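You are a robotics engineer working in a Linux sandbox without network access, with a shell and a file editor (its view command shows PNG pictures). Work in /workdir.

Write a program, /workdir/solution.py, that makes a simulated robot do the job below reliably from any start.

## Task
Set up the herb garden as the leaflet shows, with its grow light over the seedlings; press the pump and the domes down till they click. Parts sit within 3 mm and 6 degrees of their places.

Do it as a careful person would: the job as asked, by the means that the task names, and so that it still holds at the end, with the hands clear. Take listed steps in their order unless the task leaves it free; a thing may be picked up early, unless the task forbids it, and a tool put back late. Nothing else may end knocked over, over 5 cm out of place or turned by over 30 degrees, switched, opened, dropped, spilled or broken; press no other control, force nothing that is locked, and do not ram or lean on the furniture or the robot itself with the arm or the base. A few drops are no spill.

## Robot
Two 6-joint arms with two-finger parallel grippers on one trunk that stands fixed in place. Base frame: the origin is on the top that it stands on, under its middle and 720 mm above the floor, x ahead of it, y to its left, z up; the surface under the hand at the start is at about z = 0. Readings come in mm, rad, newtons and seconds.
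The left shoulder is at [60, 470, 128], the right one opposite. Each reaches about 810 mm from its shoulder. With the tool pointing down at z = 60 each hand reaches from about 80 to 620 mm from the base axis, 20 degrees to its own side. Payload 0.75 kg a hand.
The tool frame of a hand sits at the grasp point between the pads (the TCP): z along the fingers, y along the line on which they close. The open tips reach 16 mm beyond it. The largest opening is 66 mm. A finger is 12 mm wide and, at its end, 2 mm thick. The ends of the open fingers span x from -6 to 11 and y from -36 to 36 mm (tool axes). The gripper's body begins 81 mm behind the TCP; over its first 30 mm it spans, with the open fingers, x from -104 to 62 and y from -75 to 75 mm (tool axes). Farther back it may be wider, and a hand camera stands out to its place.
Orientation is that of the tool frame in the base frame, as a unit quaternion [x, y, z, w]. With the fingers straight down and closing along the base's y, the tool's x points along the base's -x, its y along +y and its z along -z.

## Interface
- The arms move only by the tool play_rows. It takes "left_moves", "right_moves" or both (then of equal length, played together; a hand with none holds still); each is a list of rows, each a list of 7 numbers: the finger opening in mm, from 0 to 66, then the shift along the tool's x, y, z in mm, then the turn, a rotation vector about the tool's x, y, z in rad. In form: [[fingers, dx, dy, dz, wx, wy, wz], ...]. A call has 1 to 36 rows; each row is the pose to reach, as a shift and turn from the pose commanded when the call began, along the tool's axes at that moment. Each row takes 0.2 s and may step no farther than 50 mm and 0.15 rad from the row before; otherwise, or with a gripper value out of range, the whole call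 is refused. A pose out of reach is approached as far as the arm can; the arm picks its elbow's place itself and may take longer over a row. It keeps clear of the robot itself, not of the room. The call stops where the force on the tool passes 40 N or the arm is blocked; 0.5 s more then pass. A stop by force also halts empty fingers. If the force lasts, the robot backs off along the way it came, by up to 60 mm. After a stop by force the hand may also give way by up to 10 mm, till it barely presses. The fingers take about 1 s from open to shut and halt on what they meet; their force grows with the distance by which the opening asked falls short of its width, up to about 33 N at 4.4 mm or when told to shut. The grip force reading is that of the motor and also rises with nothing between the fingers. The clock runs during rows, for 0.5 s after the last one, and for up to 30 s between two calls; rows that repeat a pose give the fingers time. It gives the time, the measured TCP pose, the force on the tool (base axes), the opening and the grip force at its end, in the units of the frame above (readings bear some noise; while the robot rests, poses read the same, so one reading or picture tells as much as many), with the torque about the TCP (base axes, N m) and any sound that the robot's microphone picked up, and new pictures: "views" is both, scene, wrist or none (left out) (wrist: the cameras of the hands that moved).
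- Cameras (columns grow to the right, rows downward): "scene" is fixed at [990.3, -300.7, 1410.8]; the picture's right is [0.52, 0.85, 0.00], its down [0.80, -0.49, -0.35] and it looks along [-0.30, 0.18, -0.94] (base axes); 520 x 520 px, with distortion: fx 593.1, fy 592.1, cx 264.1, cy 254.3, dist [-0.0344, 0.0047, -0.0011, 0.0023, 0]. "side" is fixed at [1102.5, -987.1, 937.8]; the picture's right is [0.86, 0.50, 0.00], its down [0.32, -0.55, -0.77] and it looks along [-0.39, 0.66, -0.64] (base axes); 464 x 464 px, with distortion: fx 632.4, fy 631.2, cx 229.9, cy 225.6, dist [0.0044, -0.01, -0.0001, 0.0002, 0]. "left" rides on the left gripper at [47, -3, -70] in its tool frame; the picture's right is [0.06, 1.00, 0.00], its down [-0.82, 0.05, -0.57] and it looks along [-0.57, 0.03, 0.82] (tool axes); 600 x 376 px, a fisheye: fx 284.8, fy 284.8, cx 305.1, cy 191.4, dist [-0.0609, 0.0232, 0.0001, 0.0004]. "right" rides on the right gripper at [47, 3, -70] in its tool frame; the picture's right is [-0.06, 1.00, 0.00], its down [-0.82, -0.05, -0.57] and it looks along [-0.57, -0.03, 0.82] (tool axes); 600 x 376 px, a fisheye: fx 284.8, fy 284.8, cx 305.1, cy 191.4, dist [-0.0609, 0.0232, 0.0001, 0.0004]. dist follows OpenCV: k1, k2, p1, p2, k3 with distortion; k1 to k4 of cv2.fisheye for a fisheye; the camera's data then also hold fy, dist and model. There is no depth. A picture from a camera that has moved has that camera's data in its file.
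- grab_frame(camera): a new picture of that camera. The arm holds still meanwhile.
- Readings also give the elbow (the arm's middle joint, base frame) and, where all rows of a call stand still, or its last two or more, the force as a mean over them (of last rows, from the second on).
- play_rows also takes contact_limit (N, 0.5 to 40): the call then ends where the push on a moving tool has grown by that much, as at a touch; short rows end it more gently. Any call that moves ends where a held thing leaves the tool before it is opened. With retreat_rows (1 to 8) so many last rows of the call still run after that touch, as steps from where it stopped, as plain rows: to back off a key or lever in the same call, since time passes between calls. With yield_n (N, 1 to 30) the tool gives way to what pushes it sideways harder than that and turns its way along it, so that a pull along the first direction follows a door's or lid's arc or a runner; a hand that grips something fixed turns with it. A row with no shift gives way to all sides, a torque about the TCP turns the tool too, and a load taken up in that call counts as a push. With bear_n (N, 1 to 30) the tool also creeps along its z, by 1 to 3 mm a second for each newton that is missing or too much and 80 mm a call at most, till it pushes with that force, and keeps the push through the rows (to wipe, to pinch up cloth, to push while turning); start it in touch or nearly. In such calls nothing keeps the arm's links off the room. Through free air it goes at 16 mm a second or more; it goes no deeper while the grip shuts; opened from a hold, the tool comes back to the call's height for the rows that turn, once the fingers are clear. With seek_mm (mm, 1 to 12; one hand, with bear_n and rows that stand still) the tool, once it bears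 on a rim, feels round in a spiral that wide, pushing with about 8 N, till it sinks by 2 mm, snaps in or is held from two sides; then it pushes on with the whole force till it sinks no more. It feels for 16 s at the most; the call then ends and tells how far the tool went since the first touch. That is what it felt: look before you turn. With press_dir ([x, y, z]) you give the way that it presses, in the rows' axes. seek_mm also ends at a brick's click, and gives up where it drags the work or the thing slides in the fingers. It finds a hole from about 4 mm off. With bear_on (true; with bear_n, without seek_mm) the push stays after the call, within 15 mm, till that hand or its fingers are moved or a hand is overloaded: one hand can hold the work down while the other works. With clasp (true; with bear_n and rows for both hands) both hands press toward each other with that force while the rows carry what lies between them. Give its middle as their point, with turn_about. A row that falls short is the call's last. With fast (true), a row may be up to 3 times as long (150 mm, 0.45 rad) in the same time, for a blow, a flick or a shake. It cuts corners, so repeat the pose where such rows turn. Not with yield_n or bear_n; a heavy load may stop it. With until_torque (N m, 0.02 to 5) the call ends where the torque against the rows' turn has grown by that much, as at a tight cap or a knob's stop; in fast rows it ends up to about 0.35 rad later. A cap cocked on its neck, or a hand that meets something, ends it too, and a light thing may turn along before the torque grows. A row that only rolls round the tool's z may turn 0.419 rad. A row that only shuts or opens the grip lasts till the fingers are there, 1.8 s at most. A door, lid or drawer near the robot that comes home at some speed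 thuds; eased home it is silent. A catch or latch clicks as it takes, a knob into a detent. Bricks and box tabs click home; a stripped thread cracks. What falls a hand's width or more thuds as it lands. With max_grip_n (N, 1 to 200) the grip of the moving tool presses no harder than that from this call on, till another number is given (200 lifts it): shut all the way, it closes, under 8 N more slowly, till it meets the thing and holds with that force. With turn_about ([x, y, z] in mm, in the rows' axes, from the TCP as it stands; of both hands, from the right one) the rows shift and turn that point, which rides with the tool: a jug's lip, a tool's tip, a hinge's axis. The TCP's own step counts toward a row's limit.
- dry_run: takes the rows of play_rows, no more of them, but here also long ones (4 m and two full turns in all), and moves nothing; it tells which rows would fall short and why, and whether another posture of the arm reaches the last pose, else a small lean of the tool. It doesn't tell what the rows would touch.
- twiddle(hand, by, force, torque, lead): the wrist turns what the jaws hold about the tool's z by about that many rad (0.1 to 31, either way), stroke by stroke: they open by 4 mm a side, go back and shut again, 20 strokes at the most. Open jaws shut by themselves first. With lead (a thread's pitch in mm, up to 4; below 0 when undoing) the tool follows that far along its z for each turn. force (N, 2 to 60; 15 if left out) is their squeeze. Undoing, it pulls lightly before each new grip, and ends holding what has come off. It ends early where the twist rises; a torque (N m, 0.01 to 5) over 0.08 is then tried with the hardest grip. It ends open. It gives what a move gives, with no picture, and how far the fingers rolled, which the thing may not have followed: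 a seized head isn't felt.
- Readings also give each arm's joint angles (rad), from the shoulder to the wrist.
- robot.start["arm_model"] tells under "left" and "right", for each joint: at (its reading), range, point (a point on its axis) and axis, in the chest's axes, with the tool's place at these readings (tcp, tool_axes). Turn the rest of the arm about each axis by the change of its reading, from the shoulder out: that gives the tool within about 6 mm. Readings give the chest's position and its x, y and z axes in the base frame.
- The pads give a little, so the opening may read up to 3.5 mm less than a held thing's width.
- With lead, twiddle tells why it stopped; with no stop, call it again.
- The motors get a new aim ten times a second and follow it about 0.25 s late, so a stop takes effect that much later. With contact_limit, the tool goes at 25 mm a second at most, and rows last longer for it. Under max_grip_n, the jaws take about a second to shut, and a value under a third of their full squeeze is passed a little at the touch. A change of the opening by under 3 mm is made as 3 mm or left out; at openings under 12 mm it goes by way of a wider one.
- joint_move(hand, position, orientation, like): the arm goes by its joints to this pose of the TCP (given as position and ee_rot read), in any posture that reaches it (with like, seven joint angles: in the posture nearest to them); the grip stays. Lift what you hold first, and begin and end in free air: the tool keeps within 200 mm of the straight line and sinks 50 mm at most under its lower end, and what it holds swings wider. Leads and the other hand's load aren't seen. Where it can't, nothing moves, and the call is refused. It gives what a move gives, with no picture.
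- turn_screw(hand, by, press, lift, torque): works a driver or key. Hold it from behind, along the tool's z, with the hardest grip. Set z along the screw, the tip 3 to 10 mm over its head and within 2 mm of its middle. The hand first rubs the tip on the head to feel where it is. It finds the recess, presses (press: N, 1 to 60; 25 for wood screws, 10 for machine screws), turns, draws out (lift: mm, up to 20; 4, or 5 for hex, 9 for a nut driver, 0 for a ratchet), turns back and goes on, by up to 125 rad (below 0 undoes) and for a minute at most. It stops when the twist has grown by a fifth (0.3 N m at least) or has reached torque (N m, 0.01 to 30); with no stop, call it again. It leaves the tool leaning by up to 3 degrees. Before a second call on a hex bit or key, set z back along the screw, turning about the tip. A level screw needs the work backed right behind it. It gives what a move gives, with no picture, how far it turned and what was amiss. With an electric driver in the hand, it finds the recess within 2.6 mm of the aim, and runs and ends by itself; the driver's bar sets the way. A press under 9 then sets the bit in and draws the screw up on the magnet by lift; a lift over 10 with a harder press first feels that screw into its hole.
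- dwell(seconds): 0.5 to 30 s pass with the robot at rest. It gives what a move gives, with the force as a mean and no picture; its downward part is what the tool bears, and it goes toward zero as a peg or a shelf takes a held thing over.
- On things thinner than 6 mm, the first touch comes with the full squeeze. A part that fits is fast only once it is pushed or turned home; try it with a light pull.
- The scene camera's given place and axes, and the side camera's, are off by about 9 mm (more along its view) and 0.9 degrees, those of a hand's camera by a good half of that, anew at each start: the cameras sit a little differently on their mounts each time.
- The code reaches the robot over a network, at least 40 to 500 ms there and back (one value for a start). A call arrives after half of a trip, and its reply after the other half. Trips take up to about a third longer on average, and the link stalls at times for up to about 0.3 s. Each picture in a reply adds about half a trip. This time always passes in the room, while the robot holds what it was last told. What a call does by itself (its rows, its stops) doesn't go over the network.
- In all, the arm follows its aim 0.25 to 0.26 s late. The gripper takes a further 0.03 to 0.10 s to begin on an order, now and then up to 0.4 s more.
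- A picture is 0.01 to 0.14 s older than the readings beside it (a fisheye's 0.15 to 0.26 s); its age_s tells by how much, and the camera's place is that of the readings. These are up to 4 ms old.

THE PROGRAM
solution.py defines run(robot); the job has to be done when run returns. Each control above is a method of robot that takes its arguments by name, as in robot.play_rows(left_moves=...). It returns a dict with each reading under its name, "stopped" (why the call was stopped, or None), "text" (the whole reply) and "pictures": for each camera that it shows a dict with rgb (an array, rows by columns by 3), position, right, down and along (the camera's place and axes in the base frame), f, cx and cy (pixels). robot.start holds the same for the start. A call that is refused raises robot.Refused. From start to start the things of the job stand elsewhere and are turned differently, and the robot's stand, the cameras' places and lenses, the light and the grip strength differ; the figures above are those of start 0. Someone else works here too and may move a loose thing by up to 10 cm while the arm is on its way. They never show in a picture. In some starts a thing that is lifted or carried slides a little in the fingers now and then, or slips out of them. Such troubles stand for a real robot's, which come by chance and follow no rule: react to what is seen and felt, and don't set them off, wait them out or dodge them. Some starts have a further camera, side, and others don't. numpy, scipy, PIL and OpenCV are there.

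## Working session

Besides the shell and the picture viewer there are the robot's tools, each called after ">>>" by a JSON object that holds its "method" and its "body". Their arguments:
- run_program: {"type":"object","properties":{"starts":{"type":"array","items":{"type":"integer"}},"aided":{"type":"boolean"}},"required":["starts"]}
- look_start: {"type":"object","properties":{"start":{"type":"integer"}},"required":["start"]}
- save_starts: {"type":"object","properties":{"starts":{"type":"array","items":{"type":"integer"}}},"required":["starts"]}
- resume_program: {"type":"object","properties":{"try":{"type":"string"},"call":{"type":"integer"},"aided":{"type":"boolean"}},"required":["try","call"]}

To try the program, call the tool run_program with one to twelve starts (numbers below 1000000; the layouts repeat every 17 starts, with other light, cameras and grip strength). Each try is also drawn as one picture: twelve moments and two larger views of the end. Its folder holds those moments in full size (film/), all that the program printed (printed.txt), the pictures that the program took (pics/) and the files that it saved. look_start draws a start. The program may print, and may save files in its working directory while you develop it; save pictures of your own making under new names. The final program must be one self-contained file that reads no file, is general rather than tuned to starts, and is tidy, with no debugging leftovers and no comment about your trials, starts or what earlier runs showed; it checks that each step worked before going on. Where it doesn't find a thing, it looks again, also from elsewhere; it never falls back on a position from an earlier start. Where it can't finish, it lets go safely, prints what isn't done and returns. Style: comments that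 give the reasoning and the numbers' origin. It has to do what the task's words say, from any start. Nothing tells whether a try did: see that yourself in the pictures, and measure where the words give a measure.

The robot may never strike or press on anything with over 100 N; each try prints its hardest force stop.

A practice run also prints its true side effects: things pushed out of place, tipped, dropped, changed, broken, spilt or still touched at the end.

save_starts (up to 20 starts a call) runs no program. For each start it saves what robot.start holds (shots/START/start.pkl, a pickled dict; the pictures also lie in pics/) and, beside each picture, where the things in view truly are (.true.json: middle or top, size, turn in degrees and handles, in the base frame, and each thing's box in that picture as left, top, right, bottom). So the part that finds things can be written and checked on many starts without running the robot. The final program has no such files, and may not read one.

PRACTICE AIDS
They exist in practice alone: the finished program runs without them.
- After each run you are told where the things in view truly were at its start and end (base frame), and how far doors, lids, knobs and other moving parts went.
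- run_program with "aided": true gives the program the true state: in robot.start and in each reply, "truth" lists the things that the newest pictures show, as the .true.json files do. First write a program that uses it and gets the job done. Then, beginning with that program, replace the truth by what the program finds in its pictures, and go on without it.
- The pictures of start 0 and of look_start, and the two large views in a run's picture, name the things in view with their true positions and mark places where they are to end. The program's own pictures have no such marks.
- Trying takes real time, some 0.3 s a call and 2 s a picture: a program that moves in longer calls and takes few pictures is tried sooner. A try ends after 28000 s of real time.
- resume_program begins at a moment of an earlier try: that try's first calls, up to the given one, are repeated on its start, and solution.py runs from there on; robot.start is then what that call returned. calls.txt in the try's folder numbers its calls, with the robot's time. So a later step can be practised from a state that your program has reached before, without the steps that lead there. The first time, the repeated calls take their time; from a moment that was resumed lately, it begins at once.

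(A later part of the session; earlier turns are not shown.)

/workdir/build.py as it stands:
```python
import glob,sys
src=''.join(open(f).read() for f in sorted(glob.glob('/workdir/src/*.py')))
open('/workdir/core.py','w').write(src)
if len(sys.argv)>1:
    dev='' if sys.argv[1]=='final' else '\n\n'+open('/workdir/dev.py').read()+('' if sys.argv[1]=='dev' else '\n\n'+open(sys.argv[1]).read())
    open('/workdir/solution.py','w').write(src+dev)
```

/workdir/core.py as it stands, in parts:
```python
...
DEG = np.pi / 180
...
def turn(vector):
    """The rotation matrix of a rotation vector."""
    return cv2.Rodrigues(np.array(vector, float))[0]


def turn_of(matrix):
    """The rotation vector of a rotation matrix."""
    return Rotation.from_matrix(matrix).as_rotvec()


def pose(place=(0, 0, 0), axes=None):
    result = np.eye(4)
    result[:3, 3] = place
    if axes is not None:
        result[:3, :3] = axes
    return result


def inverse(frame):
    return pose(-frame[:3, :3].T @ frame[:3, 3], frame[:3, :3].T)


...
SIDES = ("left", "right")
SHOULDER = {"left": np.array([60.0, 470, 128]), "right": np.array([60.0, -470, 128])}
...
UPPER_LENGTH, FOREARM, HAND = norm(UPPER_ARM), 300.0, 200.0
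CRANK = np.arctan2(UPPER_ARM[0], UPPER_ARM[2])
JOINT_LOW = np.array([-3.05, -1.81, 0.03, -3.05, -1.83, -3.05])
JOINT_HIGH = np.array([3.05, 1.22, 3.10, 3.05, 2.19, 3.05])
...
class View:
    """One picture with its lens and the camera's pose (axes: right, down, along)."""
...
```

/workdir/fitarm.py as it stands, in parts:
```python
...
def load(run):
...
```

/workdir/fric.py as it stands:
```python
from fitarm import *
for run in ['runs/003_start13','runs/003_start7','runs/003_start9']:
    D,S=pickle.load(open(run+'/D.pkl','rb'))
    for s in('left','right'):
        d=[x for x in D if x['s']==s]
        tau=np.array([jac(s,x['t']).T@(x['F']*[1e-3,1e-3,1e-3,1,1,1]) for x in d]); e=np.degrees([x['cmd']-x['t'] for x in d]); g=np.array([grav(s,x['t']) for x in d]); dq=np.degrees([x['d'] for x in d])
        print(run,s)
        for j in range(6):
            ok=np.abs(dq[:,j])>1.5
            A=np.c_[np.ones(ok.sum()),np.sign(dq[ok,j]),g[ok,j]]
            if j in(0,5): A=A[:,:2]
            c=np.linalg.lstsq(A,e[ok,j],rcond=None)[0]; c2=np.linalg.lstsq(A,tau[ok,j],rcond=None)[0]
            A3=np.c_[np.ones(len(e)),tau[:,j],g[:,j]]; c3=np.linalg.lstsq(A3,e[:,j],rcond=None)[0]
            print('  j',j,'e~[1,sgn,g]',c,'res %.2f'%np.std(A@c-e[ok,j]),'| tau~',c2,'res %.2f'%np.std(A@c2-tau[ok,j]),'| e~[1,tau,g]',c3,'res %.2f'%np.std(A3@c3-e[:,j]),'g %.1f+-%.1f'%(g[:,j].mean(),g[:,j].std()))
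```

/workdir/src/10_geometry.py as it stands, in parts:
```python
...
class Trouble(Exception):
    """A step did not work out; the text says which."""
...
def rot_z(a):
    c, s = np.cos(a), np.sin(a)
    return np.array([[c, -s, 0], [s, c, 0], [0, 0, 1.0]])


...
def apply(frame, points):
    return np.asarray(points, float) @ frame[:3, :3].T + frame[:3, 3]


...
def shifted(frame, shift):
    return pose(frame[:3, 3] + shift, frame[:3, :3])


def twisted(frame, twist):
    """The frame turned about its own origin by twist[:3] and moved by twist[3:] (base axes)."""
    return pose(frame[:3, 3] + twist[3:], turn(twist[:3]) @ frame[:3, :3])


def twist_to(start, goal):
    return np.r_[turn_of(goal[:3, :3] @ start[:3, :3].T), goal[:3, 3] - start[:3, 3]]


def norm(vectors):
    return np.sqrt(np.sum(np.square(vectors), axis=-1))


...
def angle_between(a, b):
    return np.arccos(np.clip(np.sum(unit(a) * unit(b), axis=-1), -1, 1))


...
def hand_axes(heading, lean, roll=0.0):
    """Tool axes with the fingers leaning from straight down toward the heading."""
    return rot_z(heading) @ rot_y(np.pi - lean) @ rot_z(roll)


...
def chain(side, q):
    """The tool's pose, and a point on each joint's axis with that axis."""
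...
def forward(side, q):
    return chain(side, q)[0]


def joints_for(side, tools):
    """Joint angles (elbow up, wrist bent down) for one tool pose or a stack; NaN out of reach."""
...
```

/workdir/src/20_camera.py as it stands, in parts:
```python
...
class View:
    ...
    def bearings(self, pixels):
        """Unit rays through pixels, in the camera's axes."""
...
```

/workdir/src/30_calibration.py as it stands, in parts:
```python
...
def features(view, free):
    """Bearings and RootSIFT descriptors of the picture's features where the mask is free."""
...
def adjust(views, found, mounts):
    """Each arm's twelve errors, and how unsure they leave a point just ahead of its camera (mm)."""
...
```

```bash
cd /workdir && python3 fric.py 2>&1 | head -24; cat fitarm.py | head -30; python3 - <<'E'
import pickle,numpy as np
from core import *
np.set_printoptions(linewidth=200,suppress=True,precision=2)
M={'left':pose([47.5,-2.64,-69.5],turn(np.radians([-28.08,-26.44,83.63]))),'right':pose([46.6,3.3,-70.2],turn(np.radians([-26.88,-28.52,90.2])))}
for i in range(17):
    s=pickle.load(open(f'shots/{i}/start.pkl','rb'))
    o=''
    for side in SIDES:
        T=pose(s[side+'_position'],Rotation.from_quat(s[side+'_ee_rot']).as_matrix())
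        v=View(side,s['pictures'][side]); m=inverse(T)@v.pose
        o+=f" {m[:3,3]} {turn_of(m[:3,:3])/DEG} f{v.focal[0]:.0f} c{v.centre}"
    print(i,o,s['chest position'],s['arm_model']['left'][0]['point'] if isinstance(s['arm_model']['left'],list) else '')
print(s['arm_model']['left'])
E
```

```text
runs/003_start13 left
  j 0 e~[1,sgn,g] [0.02 0.08] res 0.16 | tau~ [ 0.08 -0.32] res 0.46 | e~[1,tau,g] [ 0.04 -0.13  0.  ] res 0.17 g 0.0+-0.0
  j 1 e~[1,sgn,g] [ 0.36  0.9  -0.12] res 0.23 | tau~ [-1.59  0.59  0.4 ] res 0.71 | e~[1,tau,g] [-1.52  0.09  0.21] res 0.82 g 5.8+-1.1
  j 2 e~[1,sgn,g] [-2.84  0.33  0.7 ] res 0.37 | tau~ [ 1.78 -4.1  -0.37] res 1.00 | e~[1,tau,g] [-0.89 -0.08  0.21] res 0.37 g 3.9+-0.1
  j 3 e~[1,sgn,g] [-0.05 -0.   -0.45] res 0.24 | tau~ [-0.04  0.03  0.18] res 0.23 | e~[1,tau,g] [-0.05 -0.14 -0.47] res 0.24 g 0.0+-0.1
  j 4 e~[1,sgn,g] [-0.09  0.22 -0.24] res 0.28 | tau~ [-0.3   0.63  3.73] res 2.66 | e~[1,tau,g] [ 0.13  0.01 -0.98] res 0.34 g 0.3+-0.1
  j 5 e~[1,sgn,g] [-0.03  0.12] res 0.24 | tau~ [ 0.   -0.02] res 0.04 | e~[1,tau,g] [-0.06 -2.33  2.84] res 0.23 g 0.0+-0.0
runs/003_start13 right
  j 0 e~[1,sgn,g] [0.22 0.06] res 0.18 | tau~ [ 0.05 -0.23] res 0.58 | e~[1,tau,g] [ 0.24 -0.09  0.  ] res 0.18 g 0.0+-0.0
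  j 1 e~[1,sgn,g] [ 0.86  0.97 -0.14] res 0.19 | tau~ [-1.62  0.51  0.35] res 1.12 | e~[1,tau,g] [-0.84  0.05  0.16] res 0.89 g 6.3+-1.2
  j 2 e~[1,sgn,g] [ 2.48  0.35 -0.73] res 0.27 | tau~ [ 7.29 -3.97 -1.68] res 0.89 | e~[1,tau,g] [ 3.35 -0.09 -0.94] res 0.26 g 3.9+-0.2
  j 3 e~[1,sgn,g] [-0.34  0.24  1.48] res 0.30 | tau~ [-0.03 -0.05 -0.42] res 0.24 | e~[1,tau,g] [-0.45 -0.81  0.32] res 0.30 g -0.1+-0.1
  j 4 e~[1,sgn,g] [-0.04  0.19  0.17] res 0.24 | tau~ [ 1.22  0.71 -1.95] res 2.61 | e~[1,tau,g] [ 0.15  0.02 -0.44] res 0.28 g 0.3+-0.1
  j 5 e~[1,sgn,g] [0.23 0.09] res 0.39 | tau~ [ 0.   -0.02] res 0.03 | e~[1,tau,g] [ 0.23 -1.78 -4.59] res 0.38 g -0.0+-0.0
runs/003_start7 left
  j 0 e~[1,sgn,g] [-0.04  0.08] res 0.13 | tau~ [-0.04 -0.22] res 0.43 | e~[1,tau,g] [-0.06 -0.12  0.  ] res 0.14 g 0.0+-0.0
  j 1 e~[1,sgn,g] [ 0.35  0.9  -0.16] res 0.16 | tau~ [0.54 0.38 0.03] res 1.19 | e~[1,tau,g] [-2.12  0.07  0.29] res 0.69 g 5.8+-1.2
  j 2 e~[1,sgn,g] [ 1.52  0.33 -0.39] res 0.19 | tau~ [-0.78 -3.77  0.3 ] res 0.80 | e~[1,tau,g] [ 1.62 -0.09 -0.42] res 0.25 g 3.8+-0.1
  j 3 e~[1,sgn,g] [0.01 0.13 0.68] res 0.22 | tau~ [ 0.04  0.03 -0.31] res 0.18 | e~[1,tau,g] [0.08 0.08 0.13] res 0.25 g 0.1+-0.1
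  j 4 e~[1,sgn,g] [-0.21  0.23  0.09] res 0.18 | tau~ [0.49 0.88 0.43] res 2.22 | e~[1,tau,g] [-0.08  0.02 -0.52] res 0.28 g 0.2+-0.1
  j 5 e~[1,sgn,g] [0.   0.16] res 0.18 | tau~ [-0.   -0.01] res 0.03 | e~[1,tau,g] [ 0.01 -2.7  -1.05] res 0.23 g 0.0+-0.0
runs/003_start7 right
  j 0 e~[1,sgn,g] [-0.49  0.13] res 0.10 | tau~ [-0.23 -0.18] res 0.50 | e~[1,tau,g] [-0.51 -0.03  0.  ] res 0.16 g 0.0+-0.0
  j 1 e~[1,sgn,g] [ 1.8   1.13 -0.43] res 0.21 | tau~ [ 2.95  1.61 -0.32] res 1.20 | e~[1,tau,g] [-2.29  0.19  0.18] res 0.84 g 6.8+-0.9
import pickle,numpy as np,sys
from vis import *
from kin import *
from scipy.optimize import least_squares
np.set_printoptions(linewidth=200,suppress=True,precision=2)
def load(run):
    L=pickle.load(open(run+'/log.pkl','rb')); B=pickle.load(open(run+'/ba.pkl','rb'))
    D=[]; last={}; k=0
    for e in L:
        if not e['side']: continue
        s=e['side']; o=e['out']; R=Rot.from_quat(o[s+'_ee_rot']).as_matrix(); p=np.array(o[s+'_position'])
        q=canon(s,o[s+'_joint angles']); t=ik(s,p,R,q)
        d=q-last.get(s,q); last[s]=q
        if s in o['pictures']:
            c=Cam(o['pictures'][s])
            D.append(dict(s=s,q=q,t=t,p=p,R=R,d=d,cmd=e['cmd'],cR=c.R,cp=c.p,bR=B['R'][k],bp=B['p'][k],near=B['near'][k],F=np.r_[o[s+'_ft_force'],o[s+'_wrist_torque']])); k+=1
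    return D,B
def grav(s,t):
    p,R,o,a=chain(s,t)
    ms=[(0.8,(o[1]+o[2])/2,1),(0.65,(o[2]+o[4])/2,2),(0.9,p-R[:,2]*120-R[:,0]*8,5)]
    return np.array([sum(m*9.81e-3*np.cross(c-o[j],[0,0,-1])@a[j] for m,c,l in ms if l>=j) for j in range(6)])
if __name__=='__main__':
  for run in sys.argv[1:]:
    D,B=load(run); pickle.dump((D,B['S']),open(run+'/D.pkl','wb'))
    print(run)
    for s in('left','right'):
        d=[x for x in D if x['s']==s]
        print(s,'q-ik',np.degrees(np.mean([x['q']-x['t'] for x in d],0)),np.degrees(np.std([x['q']-x['t'] for x in d],0)))
        m=np.array([np.r_[x['R'].T@(x['cp']-x['p']),np.degrees(Rot.from_matrix(x['R'].T@x['cR']).as_rotvec())] for x in d]); print('  mount',m.mean(0),m.std(0))
        m=np.array([x['p']-fk(s,x['q'])[0] for x in d]); print('  p-fk',m.mean(0),m.std(0))
0  [ 46.62  -2.28 -69.14] [-28.12 -26.43  83.79] f285 c[305.1 191.4] [ 47.15   4.23 -70.16] [-26.8  -28.66  90.26] f285 c[305.1 191.4] [0.2, -0.0, 128.2] 
1  [ 47.78  -2.03 -69.31] [-28.05 -26.43  83.55] f285 c[305.1 191.4] [ 48.13   3.49 -70.45] [-26.81 -28.61  90.14] f285 c[305.1 191.4] [0.1, -0.0, 128.0] 
2  [ 47.86  -3.48 -69.24] [-28.1  -26.45  83.7 ] f285 c[305.1 191.4] [ 46.86   1.68 -70.65] [-26.69 -28.58  90.26] f285 c[305.1 191.4] [0.0, -0.1, 127.9] 
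3  [ 46.55  -2.84 -69.35] [-27.97 -26.33  83.58] f285 c[305.1 191.4] [ 46.74   3.39 -70.54] [-26.92 -28.38  90.23] f285 c[305.1 191.4] [0.0, -0.1, 127.8] 
4  [ 46.92  -3.48 -69.54] [-28.07 -26.35  83.62] f285 c[305.1 191.4] [ 46.47   2.54 -70.44] [-26.86 -28.62  90.14] f285 c[305.1 191.4] [-0.2, -0.2, 128.0] 
5  [ 46.72  -2.18 -69.14] [-28.12 -26.5   83.49] f285 c[305.1 191.4] [ 47.17   4.13 -70.75] [-26.75 -28.52  90.07] f285 c[305.1 191.4] [-0.1, 0.0, 127.9] 
6  [ 48.11  -3.24 -69.34] [-28.05 -26.48  83.54] f285 c[305.1 191.4] [ 48.19   2.28 -70.77] [-26.74 -28.65  90.2 ] f285 c[305.1 191.4] [-0.1, -0.0, 128.2] 
7  [ 46.72  -1.98 -69.13] [-28.05 -26.4   83.67] f285 c[305.1 191.4] [ 47.59   3.9  -70.47] [-26.98 -28.51  90.2 ] f285 c[305.1 191.4] [-0.0, -0.0, 128.1] 
8  [ 47.15  -2.05 -69.14] [-28.04 -26.44  83.78] f285 c[305.1 191.4] [ 47.56   4.1  -70.59] [-26.94 -28.55  90.3 ] f285 c[305.1 191.4] [-0.0, 0.2, 128.1] 
9  [ 47.09  -2.04 -69.25] [-28.1  -26.47  83.6 ] f285 c[305.1 191.4] [ 47.82   3.65 -70.66] [-26.76 -28.48  90.2 ] f285 c[305.1 191.4] [0.0, -0.0, 128.0] 
10  [ 46.99  -2.34 -69.25] [-28.08 -26.44  83.6 ] f285 c[305.1 191.4] [ 46.62   3.71 -70.68] [-26.83 -28.39  90.13] f285 c[305.1 191.4] [-0.1, 0.2, 128.0] 
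11  [ 47.55  -3.54 -69.05] [-28.   -26.52  83.62] f285 c[305.1 191.4] [ 46.72   1.67 -70.33] [-26.75 -28.65  90.18] f285 c[305.1 191.4] [-0.1, -0.1, 128.1] 
12  [ 47.85  -2.28 -69.43] [-28.03 -26.39  83.55] f285 c[305.1 191.4] [ 48.42   3.08 -70.25] [-26.84 -28.55  90.15] f285 c[305.1 191.4] [-0.0, -0.0, 128.0] 
13  [ 46.96  -2.34 -69.55] [-28.1  -26.36  83.64] f285 c[305.1 191.4] [ 47.06   3.65 -70.27] [-26.89 -28.37  90.19] f285 c[305.1 191.4] [-0.0, -0.1, 128.1] 
14  [ 47.35  -3.48 -69.45] [-28.12 -26.51  83.51] f285 c[305.1 191.4] [ 46.99   1.54 -70.72] [-26.85 -28.58  90.17] f285 c[305.1 191.4] [-0.3, -0.0, 128.1] 
15  [ 48.11  -2.69 -68.93] [-28.21 -26.46  83.67] f285 c[305.1 191.4] [ 48.22   2.64 -70.85] [-26.91 -28.46  90.23] f285 c[305.1 191.4] [0.1, -0.1, 128.0] 
16  [ 47.81  -2.38 -69.23] [-27.93 -26.61  83.59] f285 c[305.1 191.4] [ 48.47   2.8  -70.47] [-26.81 -28.67  90.16] f285 c[305.1 191.4] [-0.1, 0.0, 127.9] 
{'at': [0.62465, -0.24539, 0.0, 1.51669, 0.00035, 1.8785, 0.62221], 'range': [[-3.05433, 3.05433], [-1.81514, 1.22173], [0.0, 0.0], [0.03491, 3.10669], [-3.05433, 3.05433], [-1.8326, 2.19911], [-3.05433, 3.05433]], 'point': [[60.0, 470.0, -48.0], [60.0, 470.0, 0.0], [60.0, 470.0, 0.0], [47.7, 478.8, 305.5], [202.8, 367.1, 364.5], [280.3, 311.2, 394.0], [279.6, 311.7, 289.3]], 'axis': [[0.0, 0.0, -1.0], [0.5848, 0.8112, 0.0], [0.0, 0.0, 0.0], [0.5848, 0.8112, 0.0], [-0.7751, 0.5588, -0.295], [0.5849, 0.8111, -0.0003], [0.0068, -0.0046, 1.0]], 'slides': [False, False, False, False, False, False, False], 'tcp': [279.0, 312.1, 194.3], 'tool_axes': [[-1.0, 0.0017, 0.006], [0.0017, 1.0, 0.0046], [-0.006, 0.0046, -1.0]]}
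```

```bash
cd /workdir && cat > src/40_arm.py <<'E'


# -------------------------------------------------------------------- arms
# A joint is a spring with dry friction: it trails a moving command by a fixed angle, and inside
# that band it creeps toward the command. So each command leads its joint by the band, and comes
# back to the middle at the end. The bands and the sag are measured on this arm, in degrees.

BAND = np.array([0.17, 0.92, 0.5, 0.13, 0.3, 0.13]) * DEG
CREEP_ROWS = 25                    # the creep's time constant, 5 s, in rows
STIFFNESS = np.array([43.0, 265, 227, 10, 37, 10]) * 1000       # N mm / rad
OPEN = 66.0


def sag(q):
    """How far the arm's weight holds the joints off their command."""
    reach = UPPER_LENGTH * np.sin(q[1] + CRANK) + FOREARM * np.sin(q[1] + q[2])
    return np.array([0, 0.0029 * reach, 0.42, 0, 0.1, 0]) * DEG


def steps_between(a, b, shift, angle):
    """How many steps of at most this shift and angle lie between two poses."""
    twist = twist_to(a, b)
    return int(np.ceil(max(norm(twist[3:]) / shift, norm(twist[:3]) / angle, 1e-9)))


def line(start, goal, step):
    """Poses on the straight line after start, up to the goal."""
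    count = steps_between(start, goal, step, step / 300)
    twist = twist_to(start, goal)
    return np.array([twisted(start, twist * k / count) for k in range(1, count + 1)])


class Arm:
    """One arm. Its joints (q) and poses are the true ones, as far as it is calibrated."""

    def __init__(self, robot, side):
        self.robot, self.side = robot, side
        self.errors = np.zeros(12)
        self.asked = OPEN
        self.held = None               # the thing in the hand, and its pose in the tool's frame
        self.in_hand = None
        self.note(robot.start)
        self.mount = inverse(self.tool) @ View(side, robot.start["pictures"][side]).pose
        self.command = self.reading - sag(self.reading)

    def note(self, reply):
        axes = Rotation.from_quat(reply[self.side + "_ee_rot"]).as_matrix()
        self.reading = joints_for(self.side, pose(reply[self.side + "_position"], axes))
        self.opening = reply[self.side + "_width"]
        self.force = np.array(reply[self.side + "_ft_force"])
        self.reply = reply

    @property
    def q(self):
        return self.reading + self.errors[:6]

    @property
    def tool(self):
        return forward(self.side, self.q)

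    @property
    def camera(self):
        """The camera's pose in the tool's frame."""
        return twisted(self.mount, self.errors[6:])

    def look(self):
        reply = self.robot.grab_frame(camera=self.side)
        view = View(self.side, reply["pictures"][self.side])
        # The camera's given place is a second reading of the joints, with noise of its own.
        view.q = (self.reading + joints_for(self.side, view.pose @ inverse(self.mount))) / 2
        view.opening = self.opening
        self.locate(view)
        return view

    def locate(self, view):
        view.tool = forward(self.side, view.q + self.errors[:6])
        view.pose = view.tool @ self.camera

    def send(self, commands, **options):
        """Play these joint commands as rows; gives why the robot stopped, if it did."""
        start = last = forward(self.side, self.command)
        rows = []
        for command in commands:
            goal = forward(self.side, command)
            count = steps_between(last, goal, 48, 0.144)
            twist = twist_to(last, goal)
            for k in range(1, count + 1):
                row = inverse(start) @ twisted(last, twist * k / count)
                rows.append([float(v) for v in (self.asked, *row[:3, 3], *turn_of(row[:3, :3]))])
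            last = goal
        self.note(self.robot.play_rows(**{self.side + "_moves": rows}, **options))
        self.command = self.reading - sag(self.reading) if self.reply["stopped"] else commands[-1]
        return self.reply["stopped"]

    def follow(self, path, free=True, **options):
        """Go through these joint angles, one for each row. In free air the arm then counts as at rest."""
        for first in range(0, len(path), 22):
            part = np.asarray(path[first:first + 22]) - self.errors[:6]
            rest = part - np.array([sag(q) for q in part])
            speed = np.diff(np.vstack([self.command, rest]), axis=0)
            lead = np.clip(speed * CREEP_ROWS * len(part) / (len(part) + 1.5), -BAND, BAND)
            stopped = self.send([*(rest + lead), rest[-1] + lead[-1], rest[-1]], **options)
            if stopped:
                return stopped
            if free:
                self.command = self.reading - sag(self.reading)
        return None

    def straight(self, goal, step=12, **options):
        path = joints_for(self.side, line(forward(self.side, self.command + sag(self.reading) + self.errors[:6]), goal, step))
        if np.isnan(path).any():
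            raise Trouble("a place is out of the arm's reach")
        return self.follow(path, **options)

    def settle(self, goal, within=0.6):
        """Correct what a move left over."""
        for _ in range(5):
            twist = twist_to(self.tool, goal)
            if norm(twist[3:]) < within and norm(twist[:3]) < within / 120:
                return
            self.straight(goal)

    def fingers(self, opening, **options):
        self.asked = float(np.clip(opening, 0, OPEN))
        self.send([self.command] * 2, **options)
E
cat > dev.py <<'E'
# ---- development harness
import os, pickle, sys, threading, time, traceback
np.set_printoptions(linewidth=200, suppress=True, precision=2)
cv2.setNumThreads(1)
LOG = None
def log(*a):
    print(*a, file=LOG, flush=True)
def watchdog(sec):
    global LOG
    LOG = open('log.txt', 'w')
    tm = threading.Timer(sec, lambda: (log('WATCHDOG'), os._exit(3))); tm.daemon = True; tm.start()
    return tm
def pack(view):
    d = {k: v for k, v in view.__dict__.items() if k not in ('cache', 'rgb')}
    d['png'] = cv2.imencode('.png', view.rgb)[1]
    return d
def unpack(d):
    v = View.__new__(View); v.__dict__.update({k: x for k, x in d.items() if k != 'png'}); v.rgb = cv2.imdecode(d['png'], 1); v.cache = {}
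    return v
E
cat > e1.py <<'E'
def spheres(opening):
    s=[]
    for sg in(1,-1):
        for z,r in((10,8),(-5,10),(-25,16),(-48,22),(-70,28)): s.append([0,sg*(opening/2+r*0.6),z,r])
    for x in(-85,-50,0,42):
        for y in((-15,15) if x<-20 else (-55,0,55)): s.append([x,y,-100,26])
    s+=[[47,0,-75,24],[-85,0,-125,30],[0,0,-140,50],[-45,0,-135,40],[0,0,-190,45]]
    return np.array(s)
def body(side,q):
    T,p,a=chain(side,q); s=spheres(66)
    l=[[*(p[2]+(p[4]-p[2])*k),42] for k in(0,.25,.5,.75)]
    return np.vstack([np.c_[apply(T,s[:,:3]),s[:,3]],l])
class W: pass
def clear(side,q):
    if np.isnan(q).any() or (q<JOINT_LOW+.05).any() or (q>JOINT_HIGH-.05).any() or q[4]<0.2 or q[2]<0.55: return -99
    b=body(side,q); d=(b[:,2]-b[:,3]).min()
    for c,R,h in W.boxes:
        e=np.abs((b[:,:3]-c)@R)-h
        d=min(d,(norm(np.maximum(e,0))+np.minimum(e.max(1),0)-b[:,3]).min())
    c,R=W.leaf; l=(b[:,:3]-c)@R   # wedge
    d=min(d,(np.max([np.abs(l[:,0])-210,l[:,2]-266,(-l[:,1]-96+l[:,2]*0.55)*0.87,l[:,1]-97],0)-b[:,3]).min())
    o=W.arms['left' if side=='right' else 'right']; ob=body(o.side,o.q)
    d=min(d,(norm(b[:,None,:3]-ob[None,:,:3])-b[:,None,3]-ob[None,:,3]).min()-5)
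    return d
def jpath(side,a,b):
    n=max(steps_between(forward(side,a),forward(side,b),36,0.11),int(np.abs(b-a).max()/0.11)+1)
    return [a+(b-a)*k/n for k in range(1,n+1)]
def go(arm,q,tag=''):
    s=arm.side; rng=W.rng; need=min(10,clear(s,arm.q)-1)
    cands=[[q]]+[[joints_for(s,shifted(arm.tool,Z*h)),joints_for(s,shifted(forward(s,q),Z*h))  ,q] for h in(40,80,130)]+[[(arm.q+q)/2+[0,-k,0,0,0,0],q] for k in(.15,.3,.5)]
    for way in cands:
        if np.isnan(way).any(): continue
        path=[]; a=arm.q
        for b in way: path+=jpath(s,a,b); a=b
        if all(clear(s,p)>need for p in path):
            st=arm.follow(path); e0=(arm.q-q)/DEG
            log(tag,s,len(path),'dq',(q-path[max(-2,-len(path))])/DEG,'err',e0,twist_to(forward(s,q),arm.tool)[3:],st)
            W.moves.append((s,np.array(path),arm.q))
            return True
    log(tag,'no path'); return False
def aimed(arm,target,dist,prev,pix=(305,120),lean=(0,70),n=150,roll=3.0):
    s=arm.side; best=None; v=View(s,arm.robot.start['pictures'][s]); ray=arm.camera[:3,:3]@v.bearings(np.array(pix,float)); rng=W.rng
    d=target-SHOULDER[s]; h0=np.arctan2(d[1],d[0])
    for k in range(n):
        dh=rng.uniform(-1.2,1.2); R=hand_axes(h0+dh,rng.uniform(*lean)*DEG,rng.uniform(-roll,roll))
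        T=pose(target-R@(arm.camera[:3,3]+ray*dist*rng.uniform(.95,1.2)),R); q=joints_for(s,T)
        if clear(s,q)<14 or abs(q[3])>1.5: continue
        w=R@ray
        sc=min([angle_between(w,p) for p in prev]+[0.9])-0.06*np.abs(q-arm.q).max()
        if best is None or sc>best[0]: best=(sc,q,w)
    if best: prev.append(best[2]); return best[1]
def shoot(arm,tag):
    v=arm.look(); d=pack(v); d['tag']=tag; o=W.arms['left' if arm.side=='right' else 'right']; d['other']=(o.reading,o.opening); W.shots.append(d); return v
def study(arm,target,dist,count,tag,**kw):
    prev=[]
    for k in range(count):
        q=aimed(arm,np.array(target,float),dist,prev,**kw)
        if q is not None and go(arm,q,tag): shoot(arm,tag)
def world(robot):
    W.rng=np.random.default_rng(1); W.shots=[]; W.moves=[]; W.boxes=[(np.array([317,-760,0.]),np.eye(3),np.array([45,265,165.]))]
    W.truth=robot.start['truth']
    for t in W.truth:
        c=np.array(t['centre']); R=rot_z(t['yaw']*DEG); h=np.array(t['size'])/2
        if 'leaflet' in t['name']:
            if R[0,1]>0: R=R@rot_z(np.pi)
            W.leaf=(c*[1,1,0],R); continue
        if t['name']=='grow light': h=np.array([119,106,9.])
        elif t['tilt']>20: h=np.array([38,38,28.])
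        elif t['tilt']>0: h=h+[3,3,8]
        W.boxes.append((c,R,h))
    W.arms={s:Arm(robot,s) for s in SIDES}
    return W.arms['left'],W.arms['right']
def park(arm):
    sg=1 if arm.side=='left' else -1
    return go(arm,joints_for(arm.side,pose([330,sg*470,260],hand_axes(0,0))),'park')
# waist(inward +), reach of tcp, height, lean heading off the waist, lean, roll
SURVEY=[(0,380,240,0,10,0),(-5,520,200,0,25,0),(12,430,300,0,20,150),(25,560,230,35,35,60),(35,430,220,-40,15,-50),
        (45,600,260,0,55,0),(42,520,210,0,10,-100),(28,330,330,0,45,0),(20,500,190,-55,30,-150),(8,450,260,50,40,100),(20,360,200,0,-10,170),(15,600,220,0,40,20)]
def calibrate(L,R):
    views=[]
    park(L); park(R)
    for arm in(L,R):
        sg=-1 if arm.side=='left' else 1
        for w,r,z,dh,le,ro in SURVEY:
            w,dh,le,ro=sg*w*DEG,sg*dh*DEG,le*DEG,sg*ro*DEG
            q=joints_for(arm.side,pose(SHOULDER[arm.side]*[1,1,0]+[r*np.cos(w),r*np.sin(w),z],hand_axes(w+dh,le,ro-dh)))
            if clear(arm.side,q)>12 and go(arm,q,'cal'): views.append(shoot(arm,'cal'))
            else: log('skip',q/DEG,clear(arm.side,q))
        park(arm)
    free={}
    for s in SIDES:
        ch=np.max([cv2.blur(v.rgb,(3,3))[...,0].astype(int)-cv2.blur(v.rgb,(3,3))[...,2] for v in views if v.name==s],0)
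        free[s]=cv2.erode((ch>30).astype(np.uint8),np.ones((9,9),np.uint8))
    t=time.time()
    E,u=adjust(views,[features(v,free[v.name]) for v in views],{a.side:a.mount for a in(L,R)})
    for a in(L,R): a.errors=E[a.side]; log(a.side,a.errors*([1/DEG]*9+[1]*3))
    log('unsure',u,time.time()-t)
def things(name): return [t for t in W.truth if name in t['name']]
def run(robot):
    tm=watchdog(1500)
    L,R=world(robot)
    try:
        r=robot.grab_frame(camera='left'); log(r.keys(),r['text'])
        calibrate(L,R)
        for c in('scene','side'):
            d=pack(View(c,robot.grab_frame(camera=c)['pictures'][c])); d['tag']='fixed'; W.shots.append(d)
        # fine steps
        T=pose([480,-130,200],hand_axes(0.7,0.5)); go(R,joints_for('right',T))
        for d in([0,0,0],[0,0,1],[0,0,-1],[1,0,0],[-1,0,0],[0,1,0],[0,-1,0],[0,0,3],[0,0,-3],[3,0,0],[-3,0,0],[0,3,0],[0,-3,0],[0,0,-30],[0,0,30]):
            a=R.tool; q0=R.q; g=shifted(a,d); R.straight(g); log('step',d,R.tool[:3,3]-a[:3,3],'want',(joints_for('right',g)-q0)/DEG,'got',(R.q-q0)/DEG)
        a=R.tool; R.note(robot.dwell(seconds=5)); log('creep',R.tool[:3,3]-a[:3,3]); R.follow([R.q])
        tank=things('tank')[0]; Tt=pose(np.array(tank['centre'])*[1,1,0],rot_z(tank['yaw']*DEG))
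        for t in things('pot')[:3]: study(R,t['centre'],150,4,'pot')
        study(R,things('pump')[0]['centre'],140,6,'pump'); study(R,things('float')[0]['centre'],160,5,'float')
        t=things('garden deck')[0]; Td=pose(t['centre'],rot_z(t['yaw']*DEG))
        for x in(-90,90): study(R,apply(Td,[x,0,0]),140,4,'deck')
        study(R,apply(Tt,[-125,0,80]),130,5,'socket'); study(R,apply(Tt,[14,0,5]),190,6,'seat')
        lf=things('leaflet')[0]
        for x,z in((-60,190),(20,190),(100,60)):
            study(R,apply(pose(*W.leaf),[x,-96+z*.55,z]),170,2,'leaflet',n=400)
        park(R)
        study(L,apply(Tt,[110,-35,20]),170,6,'tube'); study(L,apply(Tt,[14,0,5]),190,3,'seat')
        for t in things('basil'): study(L,t['centre'],150,4,'seedling')
        for t in things('dome')[:2]: study(L,t['centre'],140,5,'dome')
        t=things('light')[0]
        for d in([-100,-110,0],[100,-110,0],[-100,110,0]): study(L,np.array(t['centre'])+d,140,3,'light')
        park(L)
        T=pose([420,-40,250],hand_axes(0.9,0.9,np.pi/2))
        for roll,op in((np.pi/2,66),(0,66),(np.pi/2,0)):
            T=pose([420,-40,260],hand_axes(0.9,0.9,roll)); go(R,joints_for('right',T)); R.fingers(op); R.fingers(op); shoot(R,'self')
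            study(L,apply(R.tool,[0,0,-50]),230,5,'hand',lean=(20,100),n=500); park(L)
        for op in(10,20,30,40,50,66): R.fingers(op); R.fingers(op); log(op,R.opening); shoot(R,'self')
    except Exception:
        log(traceback.format_exc())
    pickle.dump(dict(shots=W.shots,moves=W.moves,truth=W.truth,errors={s:W.arms[s].errors for s in SIDES},mounts={s:W.arms[s].mount for s in SIDES}),open('data.pkl','wb'))
    tm.cancel()
E
python3 build.py e1.py && python3 - <<'E'
import pickle,json,numpy as np,time
import solution as S
from solution import *
class Rb: pass
r=Rb(); r.start=pickle.load(open('shots/0/start.pkl','rb'))
tr=json.load(open('shots/0/pics/000_scene.true.json')); print(type(tr), tr if not isinstance(tr,list) else tr[0])
r.start['truth']=tr if isinstance(tr,list) else tr['things']
L,R=world(r)
L.reading=joints_for('left',pose([330,470,260],hand_axes(0,0)))
for w,rr,z,dh,le,ro in SURVEY:
    w,dh,le,ro=w*DEG,dh*DEG,le*DEG,ro*DEG
    T=pose(SHOULDER['right']*[1,1,0]+[rr*np.cos(w),rr*np.sin(w),z],hand_axes(w+dh,le,ro-dh)); q=joints_for('right',T); print(T[:3,3],q/DEG,clear('right',q))
t=time.time(); print(aimed(R,np.array([498,-330,36.]),150,[]),time.time()-t)
E
```

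```text
<class 'dict'> {'time_s': 0.0, 'things': [{'name': 'herb garden tank', 'centre': [465.0, -40.0, 43.0], 'size': [278.0, 115.0, 85.0], 'yaw': 94.0, 'tilt': 0, 'foot_top_z': [0.0, 85.0], 'box': [192, 183, 300, 282]}, {'name': 'level float', 'centre': [570.0, -290.0, 61.0], 'size': [21.0, 21.0, 105.0], 'yaw': 90.0, 'tilt': 0, 'foot_top_z': [8.0, 113.0], 'box': [168, 311, 180, 328]}, {'name': 'garden deck', 'centre': [387.0, -341.0, 26.0], 'size': [241.0, 107.0, 22.0], 'yaw': 90.0, 'tilt': 0, 'foot_top_z': [15.0, 37.0], 'box': [70, 232, 176, 314]}, {'name': 'net pot', 'centre': [498.0, -330.0, 36.0], 'size': [56.0, 53.0, 55.0], 'yaw': -78.0, 'tilt': 0, 'foot_top_z': [8.0, 63.0], 'box': [133, 291, 156, 315]}, {'name': 'basil seedling', 'centre': [647.0, 292.0, 19.0], 'size': [39.0, 39.0, 75.0], 'yaw': -87.0, 'tilt': 80, 'foot_top_z': [-13.0, 51.0], 'box': [378, 220, 403, 248]}, {'name': 'net pot', 'centre': [633.0, -505.0, 23.0], 'size': [56.0, 53.0, 55.0], 'yaw': -127.0, 'tilt': 76, 'foot_top_z': [-21.0, 66.0], 'box': [91, 377, 117, 408]}, {'name': 'basil seedling', 'centre': [543.0, 308.0, 46.0], 'size': [39.0, 39.0, 75.0], 'yaw': 89.0, 'tilt': 0, 'foot_top_z': [8.0, 83.0], 'box': [366, 184, 383, 206]}, {'name': 'net pot', 'centre': [495.0, -522.0, 23.0], 'size': [56.0, 53.0, 55.0], 'yaw': 164.0, 'tilt': 76, 'foot_top_z': [-21.0, 66.0], 'box': [60, 335, 88, 358]}, {'name': 'basil seedling', 'centre': [626.0, 424.0, 38.0], 'size': [39.0, 39.0, 75.0], 'yaw': -1.0, 'tilt': 0, 'foot_top_z': [0.0, 75.0], 'box': [420, 189, 439, 211]}, {'name': 'grow light', 'centre': [456.0, 287.0, 17.0], 'size': [237.0, 18.0, 212.0], 'yaw': 89.0, 'tilt': 90, 'foot_top_z': [8.0, 26.0], 'box': [289, 129, 365, 232]}, {'name': 'water pump', 'centre': [576.0, -405.0, 24.0], 'size': [40.0, 30.0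, 31.0], 'yaw': 178.0, 'tilt': 0, 'foot_top_z': [8.0, 39.0], 'box': [124, 338, 143, 360]}, {'name': 'seedling dome', 'centre': [461.0, 240.0, 39.0], 'size': [55.0, 52.0, 61.0], 'yaw': 89.0, 'tilt': 0, 'foot_top_z': [8.0, 69.0], 'box': [322, 175, 344, 199]}, {'name': 'seedling dome', 'centre': [612.0, 142.0, 35.0], 'size': [55.0, 52.0, 61.0], 'yaw': -75.0, 'tilt': 9, 'foot_top_z': [-1.0, 70.0], 'box': [323, 238, 346, 262]}, {'name': 'seedling dome', 'centre': [465.0, 388.0, 39.0], 'size': [55.0, 52.0, 61.0], 'yaw': 89.0, 'tilt': 0, 'foot_top_z': [8.0, 69.0], 'box': [369, 151, 392, 174]}, {'name': 'herb garden leaflet', 'centre': [157.0, -96.0, 133.0], 'size': [420.0, 193.0, 265.0], 'yaw': 91.0, 'tilt': 0, 'foot_top_z': [0.0, 265.0], 'box': [59, 49, 252, 226]}, {'name': 'seedling board', 'centre': [467.0, 287.0, 4.0], 'size': [260.0, 280.0, 8.0], 'yaw': 89.0, 'tilt': 0, 'foot_top_z': [0.0, 8.0], 'box': [283, 126, 417, 247]}]}
[ 440. -470.  240.] [ 0.   -2.7  91.46  0.   81.24  0.  ] 94.96931352418586
[ 578.02 -515.32  200.  ] [-5.   15.21 78.72 -0.   61.06  0.  ] 132.86503527047944
[ 480.6 -380.6  300. ] [ 12.     1.62  76.5   -0.    81.88 150.  ] 118.1939950625906
[ 567.53 -233.33  230.  ] [ 16.96  22.74  64.93  25.1   67.32 -22.65] 94.53549894785573
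[ 412.24 -223.36  220.  ] [ 39.87   6.25  85.01 -10.75  78.2   36.1 ] 110.10197155885709
[484.26 -45.74 260.  ] [45.   15.46 79.62  0.   29.92 -0.  ] 93.2795769554034
[ 446.44 -122.05  210.  ] [  42.     26.61   56.23    0.     87.16 -100.  ] 84.4408665432137
[ 351.37 -315.07  330.  ] [ 28.   -31.51 110.65   0.    55.86   0.  ] 134.20331042531006
[ 529.85 -298.99  190.  ] [ 30.48  18.51  77.3  -28.42  72.9  -23.73] 65.04496856834085
[ 505.62 -407.37  260.  ] [ -7.01   4.03  87.85  37.59  72.75 -21.54] 126.5128909852219
[ 398.29 -346.87  200.  ] [ 20.     6.97  87.16  -0.    95.87 170.  ] 110.5587985353531
[ 639.56 -314.71  220.  ] [15.   22.89 68.64  0.   48.47 20.  ] 111.6493973890442
[ 0.37  0.26  1.6  -0.08  1.19  0.54] 0.0742030143737793
```

>>> {"method": "run_program", "body": {"starts": [0,16], "aided": true}}

```text
start 0: the program ran to its end; ended at 806 s after 358 calls; force stops 0; side effects: none; picture: runs/005_start0/film.png
truly, at the start (base frame, mm): herb garden tank middle [465.0, -40.0, 43.0], turned 94.0 degrees; level float middle [570.0, -290.0, 61.0], turned 90.0 degrees; garden deck middle [387.0, -341.0, 26.0], turned 90.0 degrees; net pot middle [498.0, -330.0, 36.0], turned -78.0 degrees; basil seedling middle [647.0, 292.0, 19.0], turned -87.0 degrees; net pot middle [633.0, -505.0, 23.0], turned -127.0 degrees; basil seedling middle [543.0, 308.0, 46.0], turned 89.0 degrees; net pot middle [495.0, -522.0, 23.0], turned 164.0 degrees; basil seedling middle [626.0, 424.0, 38.0], turned -1.0 degrees; grow light middle [456.0, 287.0, 17.0], turned 89.0 degrees; water pump middle [576.0, -405.0, 24.0], turned 178.0 degrees; seedling dome middle [461.0, 240.0, 39.0], turned 89.0 degrees; seedling dome middle [612.0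, 142.0, 35.0], turned -75.0 degrees; seedling dome middle [465.0, 388.0, 39.0], turned 89.0 degrees; herb garden leaflet middle [157.0, -96.0, 133.0], turned 91.0 degrees; seedling board middle [467.0, 287.0, 4.0], turned 89.0 degrees
truly, at the end (base frame, mm): herb garden tank middle [465.0, -40.0, 43.0], turned 94.0 degrees; level float middle [570.0, -290.0, 61.0], turned 90.0 degrees; garden deck middle [387.0, -341.0, 26.0], turned 90.0 degrees; net pot middle [510.0, -252.0, 36.0], turned -79.0 degrees; basil seedling middle [647.0, 292.0, 19.0], turned -87.0 degrees; net pot middle [633.0, -505.0, 23.0], turned -127.0 degrees; basil seedling middle [543.0, 308.0, 46.0], turned 89.0 degrees; net pot middle [495.0, -522.0, 23.0], turned 164.0 degrees; basil seedling middle [626.0, 424.0, 38.0], turned -1.0 degrees; grow light middle [456.0, 287.0, 17.0], turned 89.0 degrees; water pump middle [576.0, -405.0, 24.0], turned 178.0 degrees; seedling dome middle [461.0, 240.0, 39.0], turned 89.0 degrees; seedling dome middle [612.0, 142.0, 35.0], turned -75.0 degrees; seedling dome middle [465.0, 388.0, 39.0], turned 89.0 degrees; herb garden leaflet middle [157.0, -96.0, 133.0], turned 91.0 degrees; seedling board middle [467.0, 287.0, 4.0], turned 89.0 degrees

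start 16: the program ran to its end; ended at 0 s after 1 calls; force stops 0; side effects: none; picture: runs/005_start16/film.png
truly, at the start (base frame, mm): herb garden tank middle [501.0, 31.0, 43.0], turned -98.0 degrees; level float middle [605.0, -235.0, 61.0], turned 86.0 degrees; garden deck middle [419.0, -273.0, 26.0], turned 86.0 degrees; net pot middle [529.0, -202.0, 36.0], turned 151.0 degrees; basil seedling middle [620.0, 418.0, 38.0], turned -114.0 degrees; net pot middle [530.0, -280.0, 36.0], turned 86.0 degrees; basil seedling middle [649.0, 492.0, 19.0], turned -64.0 degrees; net pot middle [618.0, -309.0, 36.0], turned 178.0 degrees; basil seedling middle [629.0, 263.0, 38.0], turned -156.0 degrees; grow light middle [445.0, 384.0, 17.0], turned 83.0 degrees; water pump middle [617.0, -384.0, 24.0], turned 75.0 degrees; seedling dome middle [445.0, 336.0, 39.0], turned 83.0 degrees; seedling dome middle [410.0, 415.0, 39.0], turned 83.0 degrees; seedling dome middle [463.0, 483.0, 39.0], turned 83.0 degrees; seedling board middle [456.0, 383.0, 4.0], turned 83.0 degrees; deck board middle [494.0, -278.0, 8.0], turned 86.0 degrees
truly, at the end (base frame, mm): herb garden tank middle [501.0, 31.0, 43.0], turned -98.0 degrees; level float middle [605.0, -235.0, 61.0], turned 86.0 degrees; garden deck middle [419.0, -273.0, 26.0], turned 86.0 degrees; net pot middle [529.0, -202.0, 36.0], turned 151.0 degrees; basil seedling middle [620.0, 418.0, 38.0], turned -114.0 degrees; net pot middle [530.0, -280.0, 36.0], turned 86.0 degrees; basil seedling middle [649.0, 492.0, 19.0], turned -64.0 degrees; net pot middle [618.0, -309.0, 36.0], turned 178.0 degrees; basil seedling middle [629.0, 263.0, 38.0], turned -156.0 degrees; grow light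 middle [445.0, 384.0, 17.0], turned 83.0 degrees; water pump middle [617.0, -384.0, 24.0], turned 75.0 degrees; seedling dome middle [445.0, 336.0, 39.0], turned 83.0 degrees; seedling dome middle [410.0, 415.0, 39.0], turned 83.0 degrees; seedling dome middle [463.0, 483.0, 39.0], turned 83.0 degrees; seedling board middle [456.0, 383.0, 4.0], turned 83.0 degrees; deck board middle [494.0, -278.0, 8.0], turned 86.0 degrees
```

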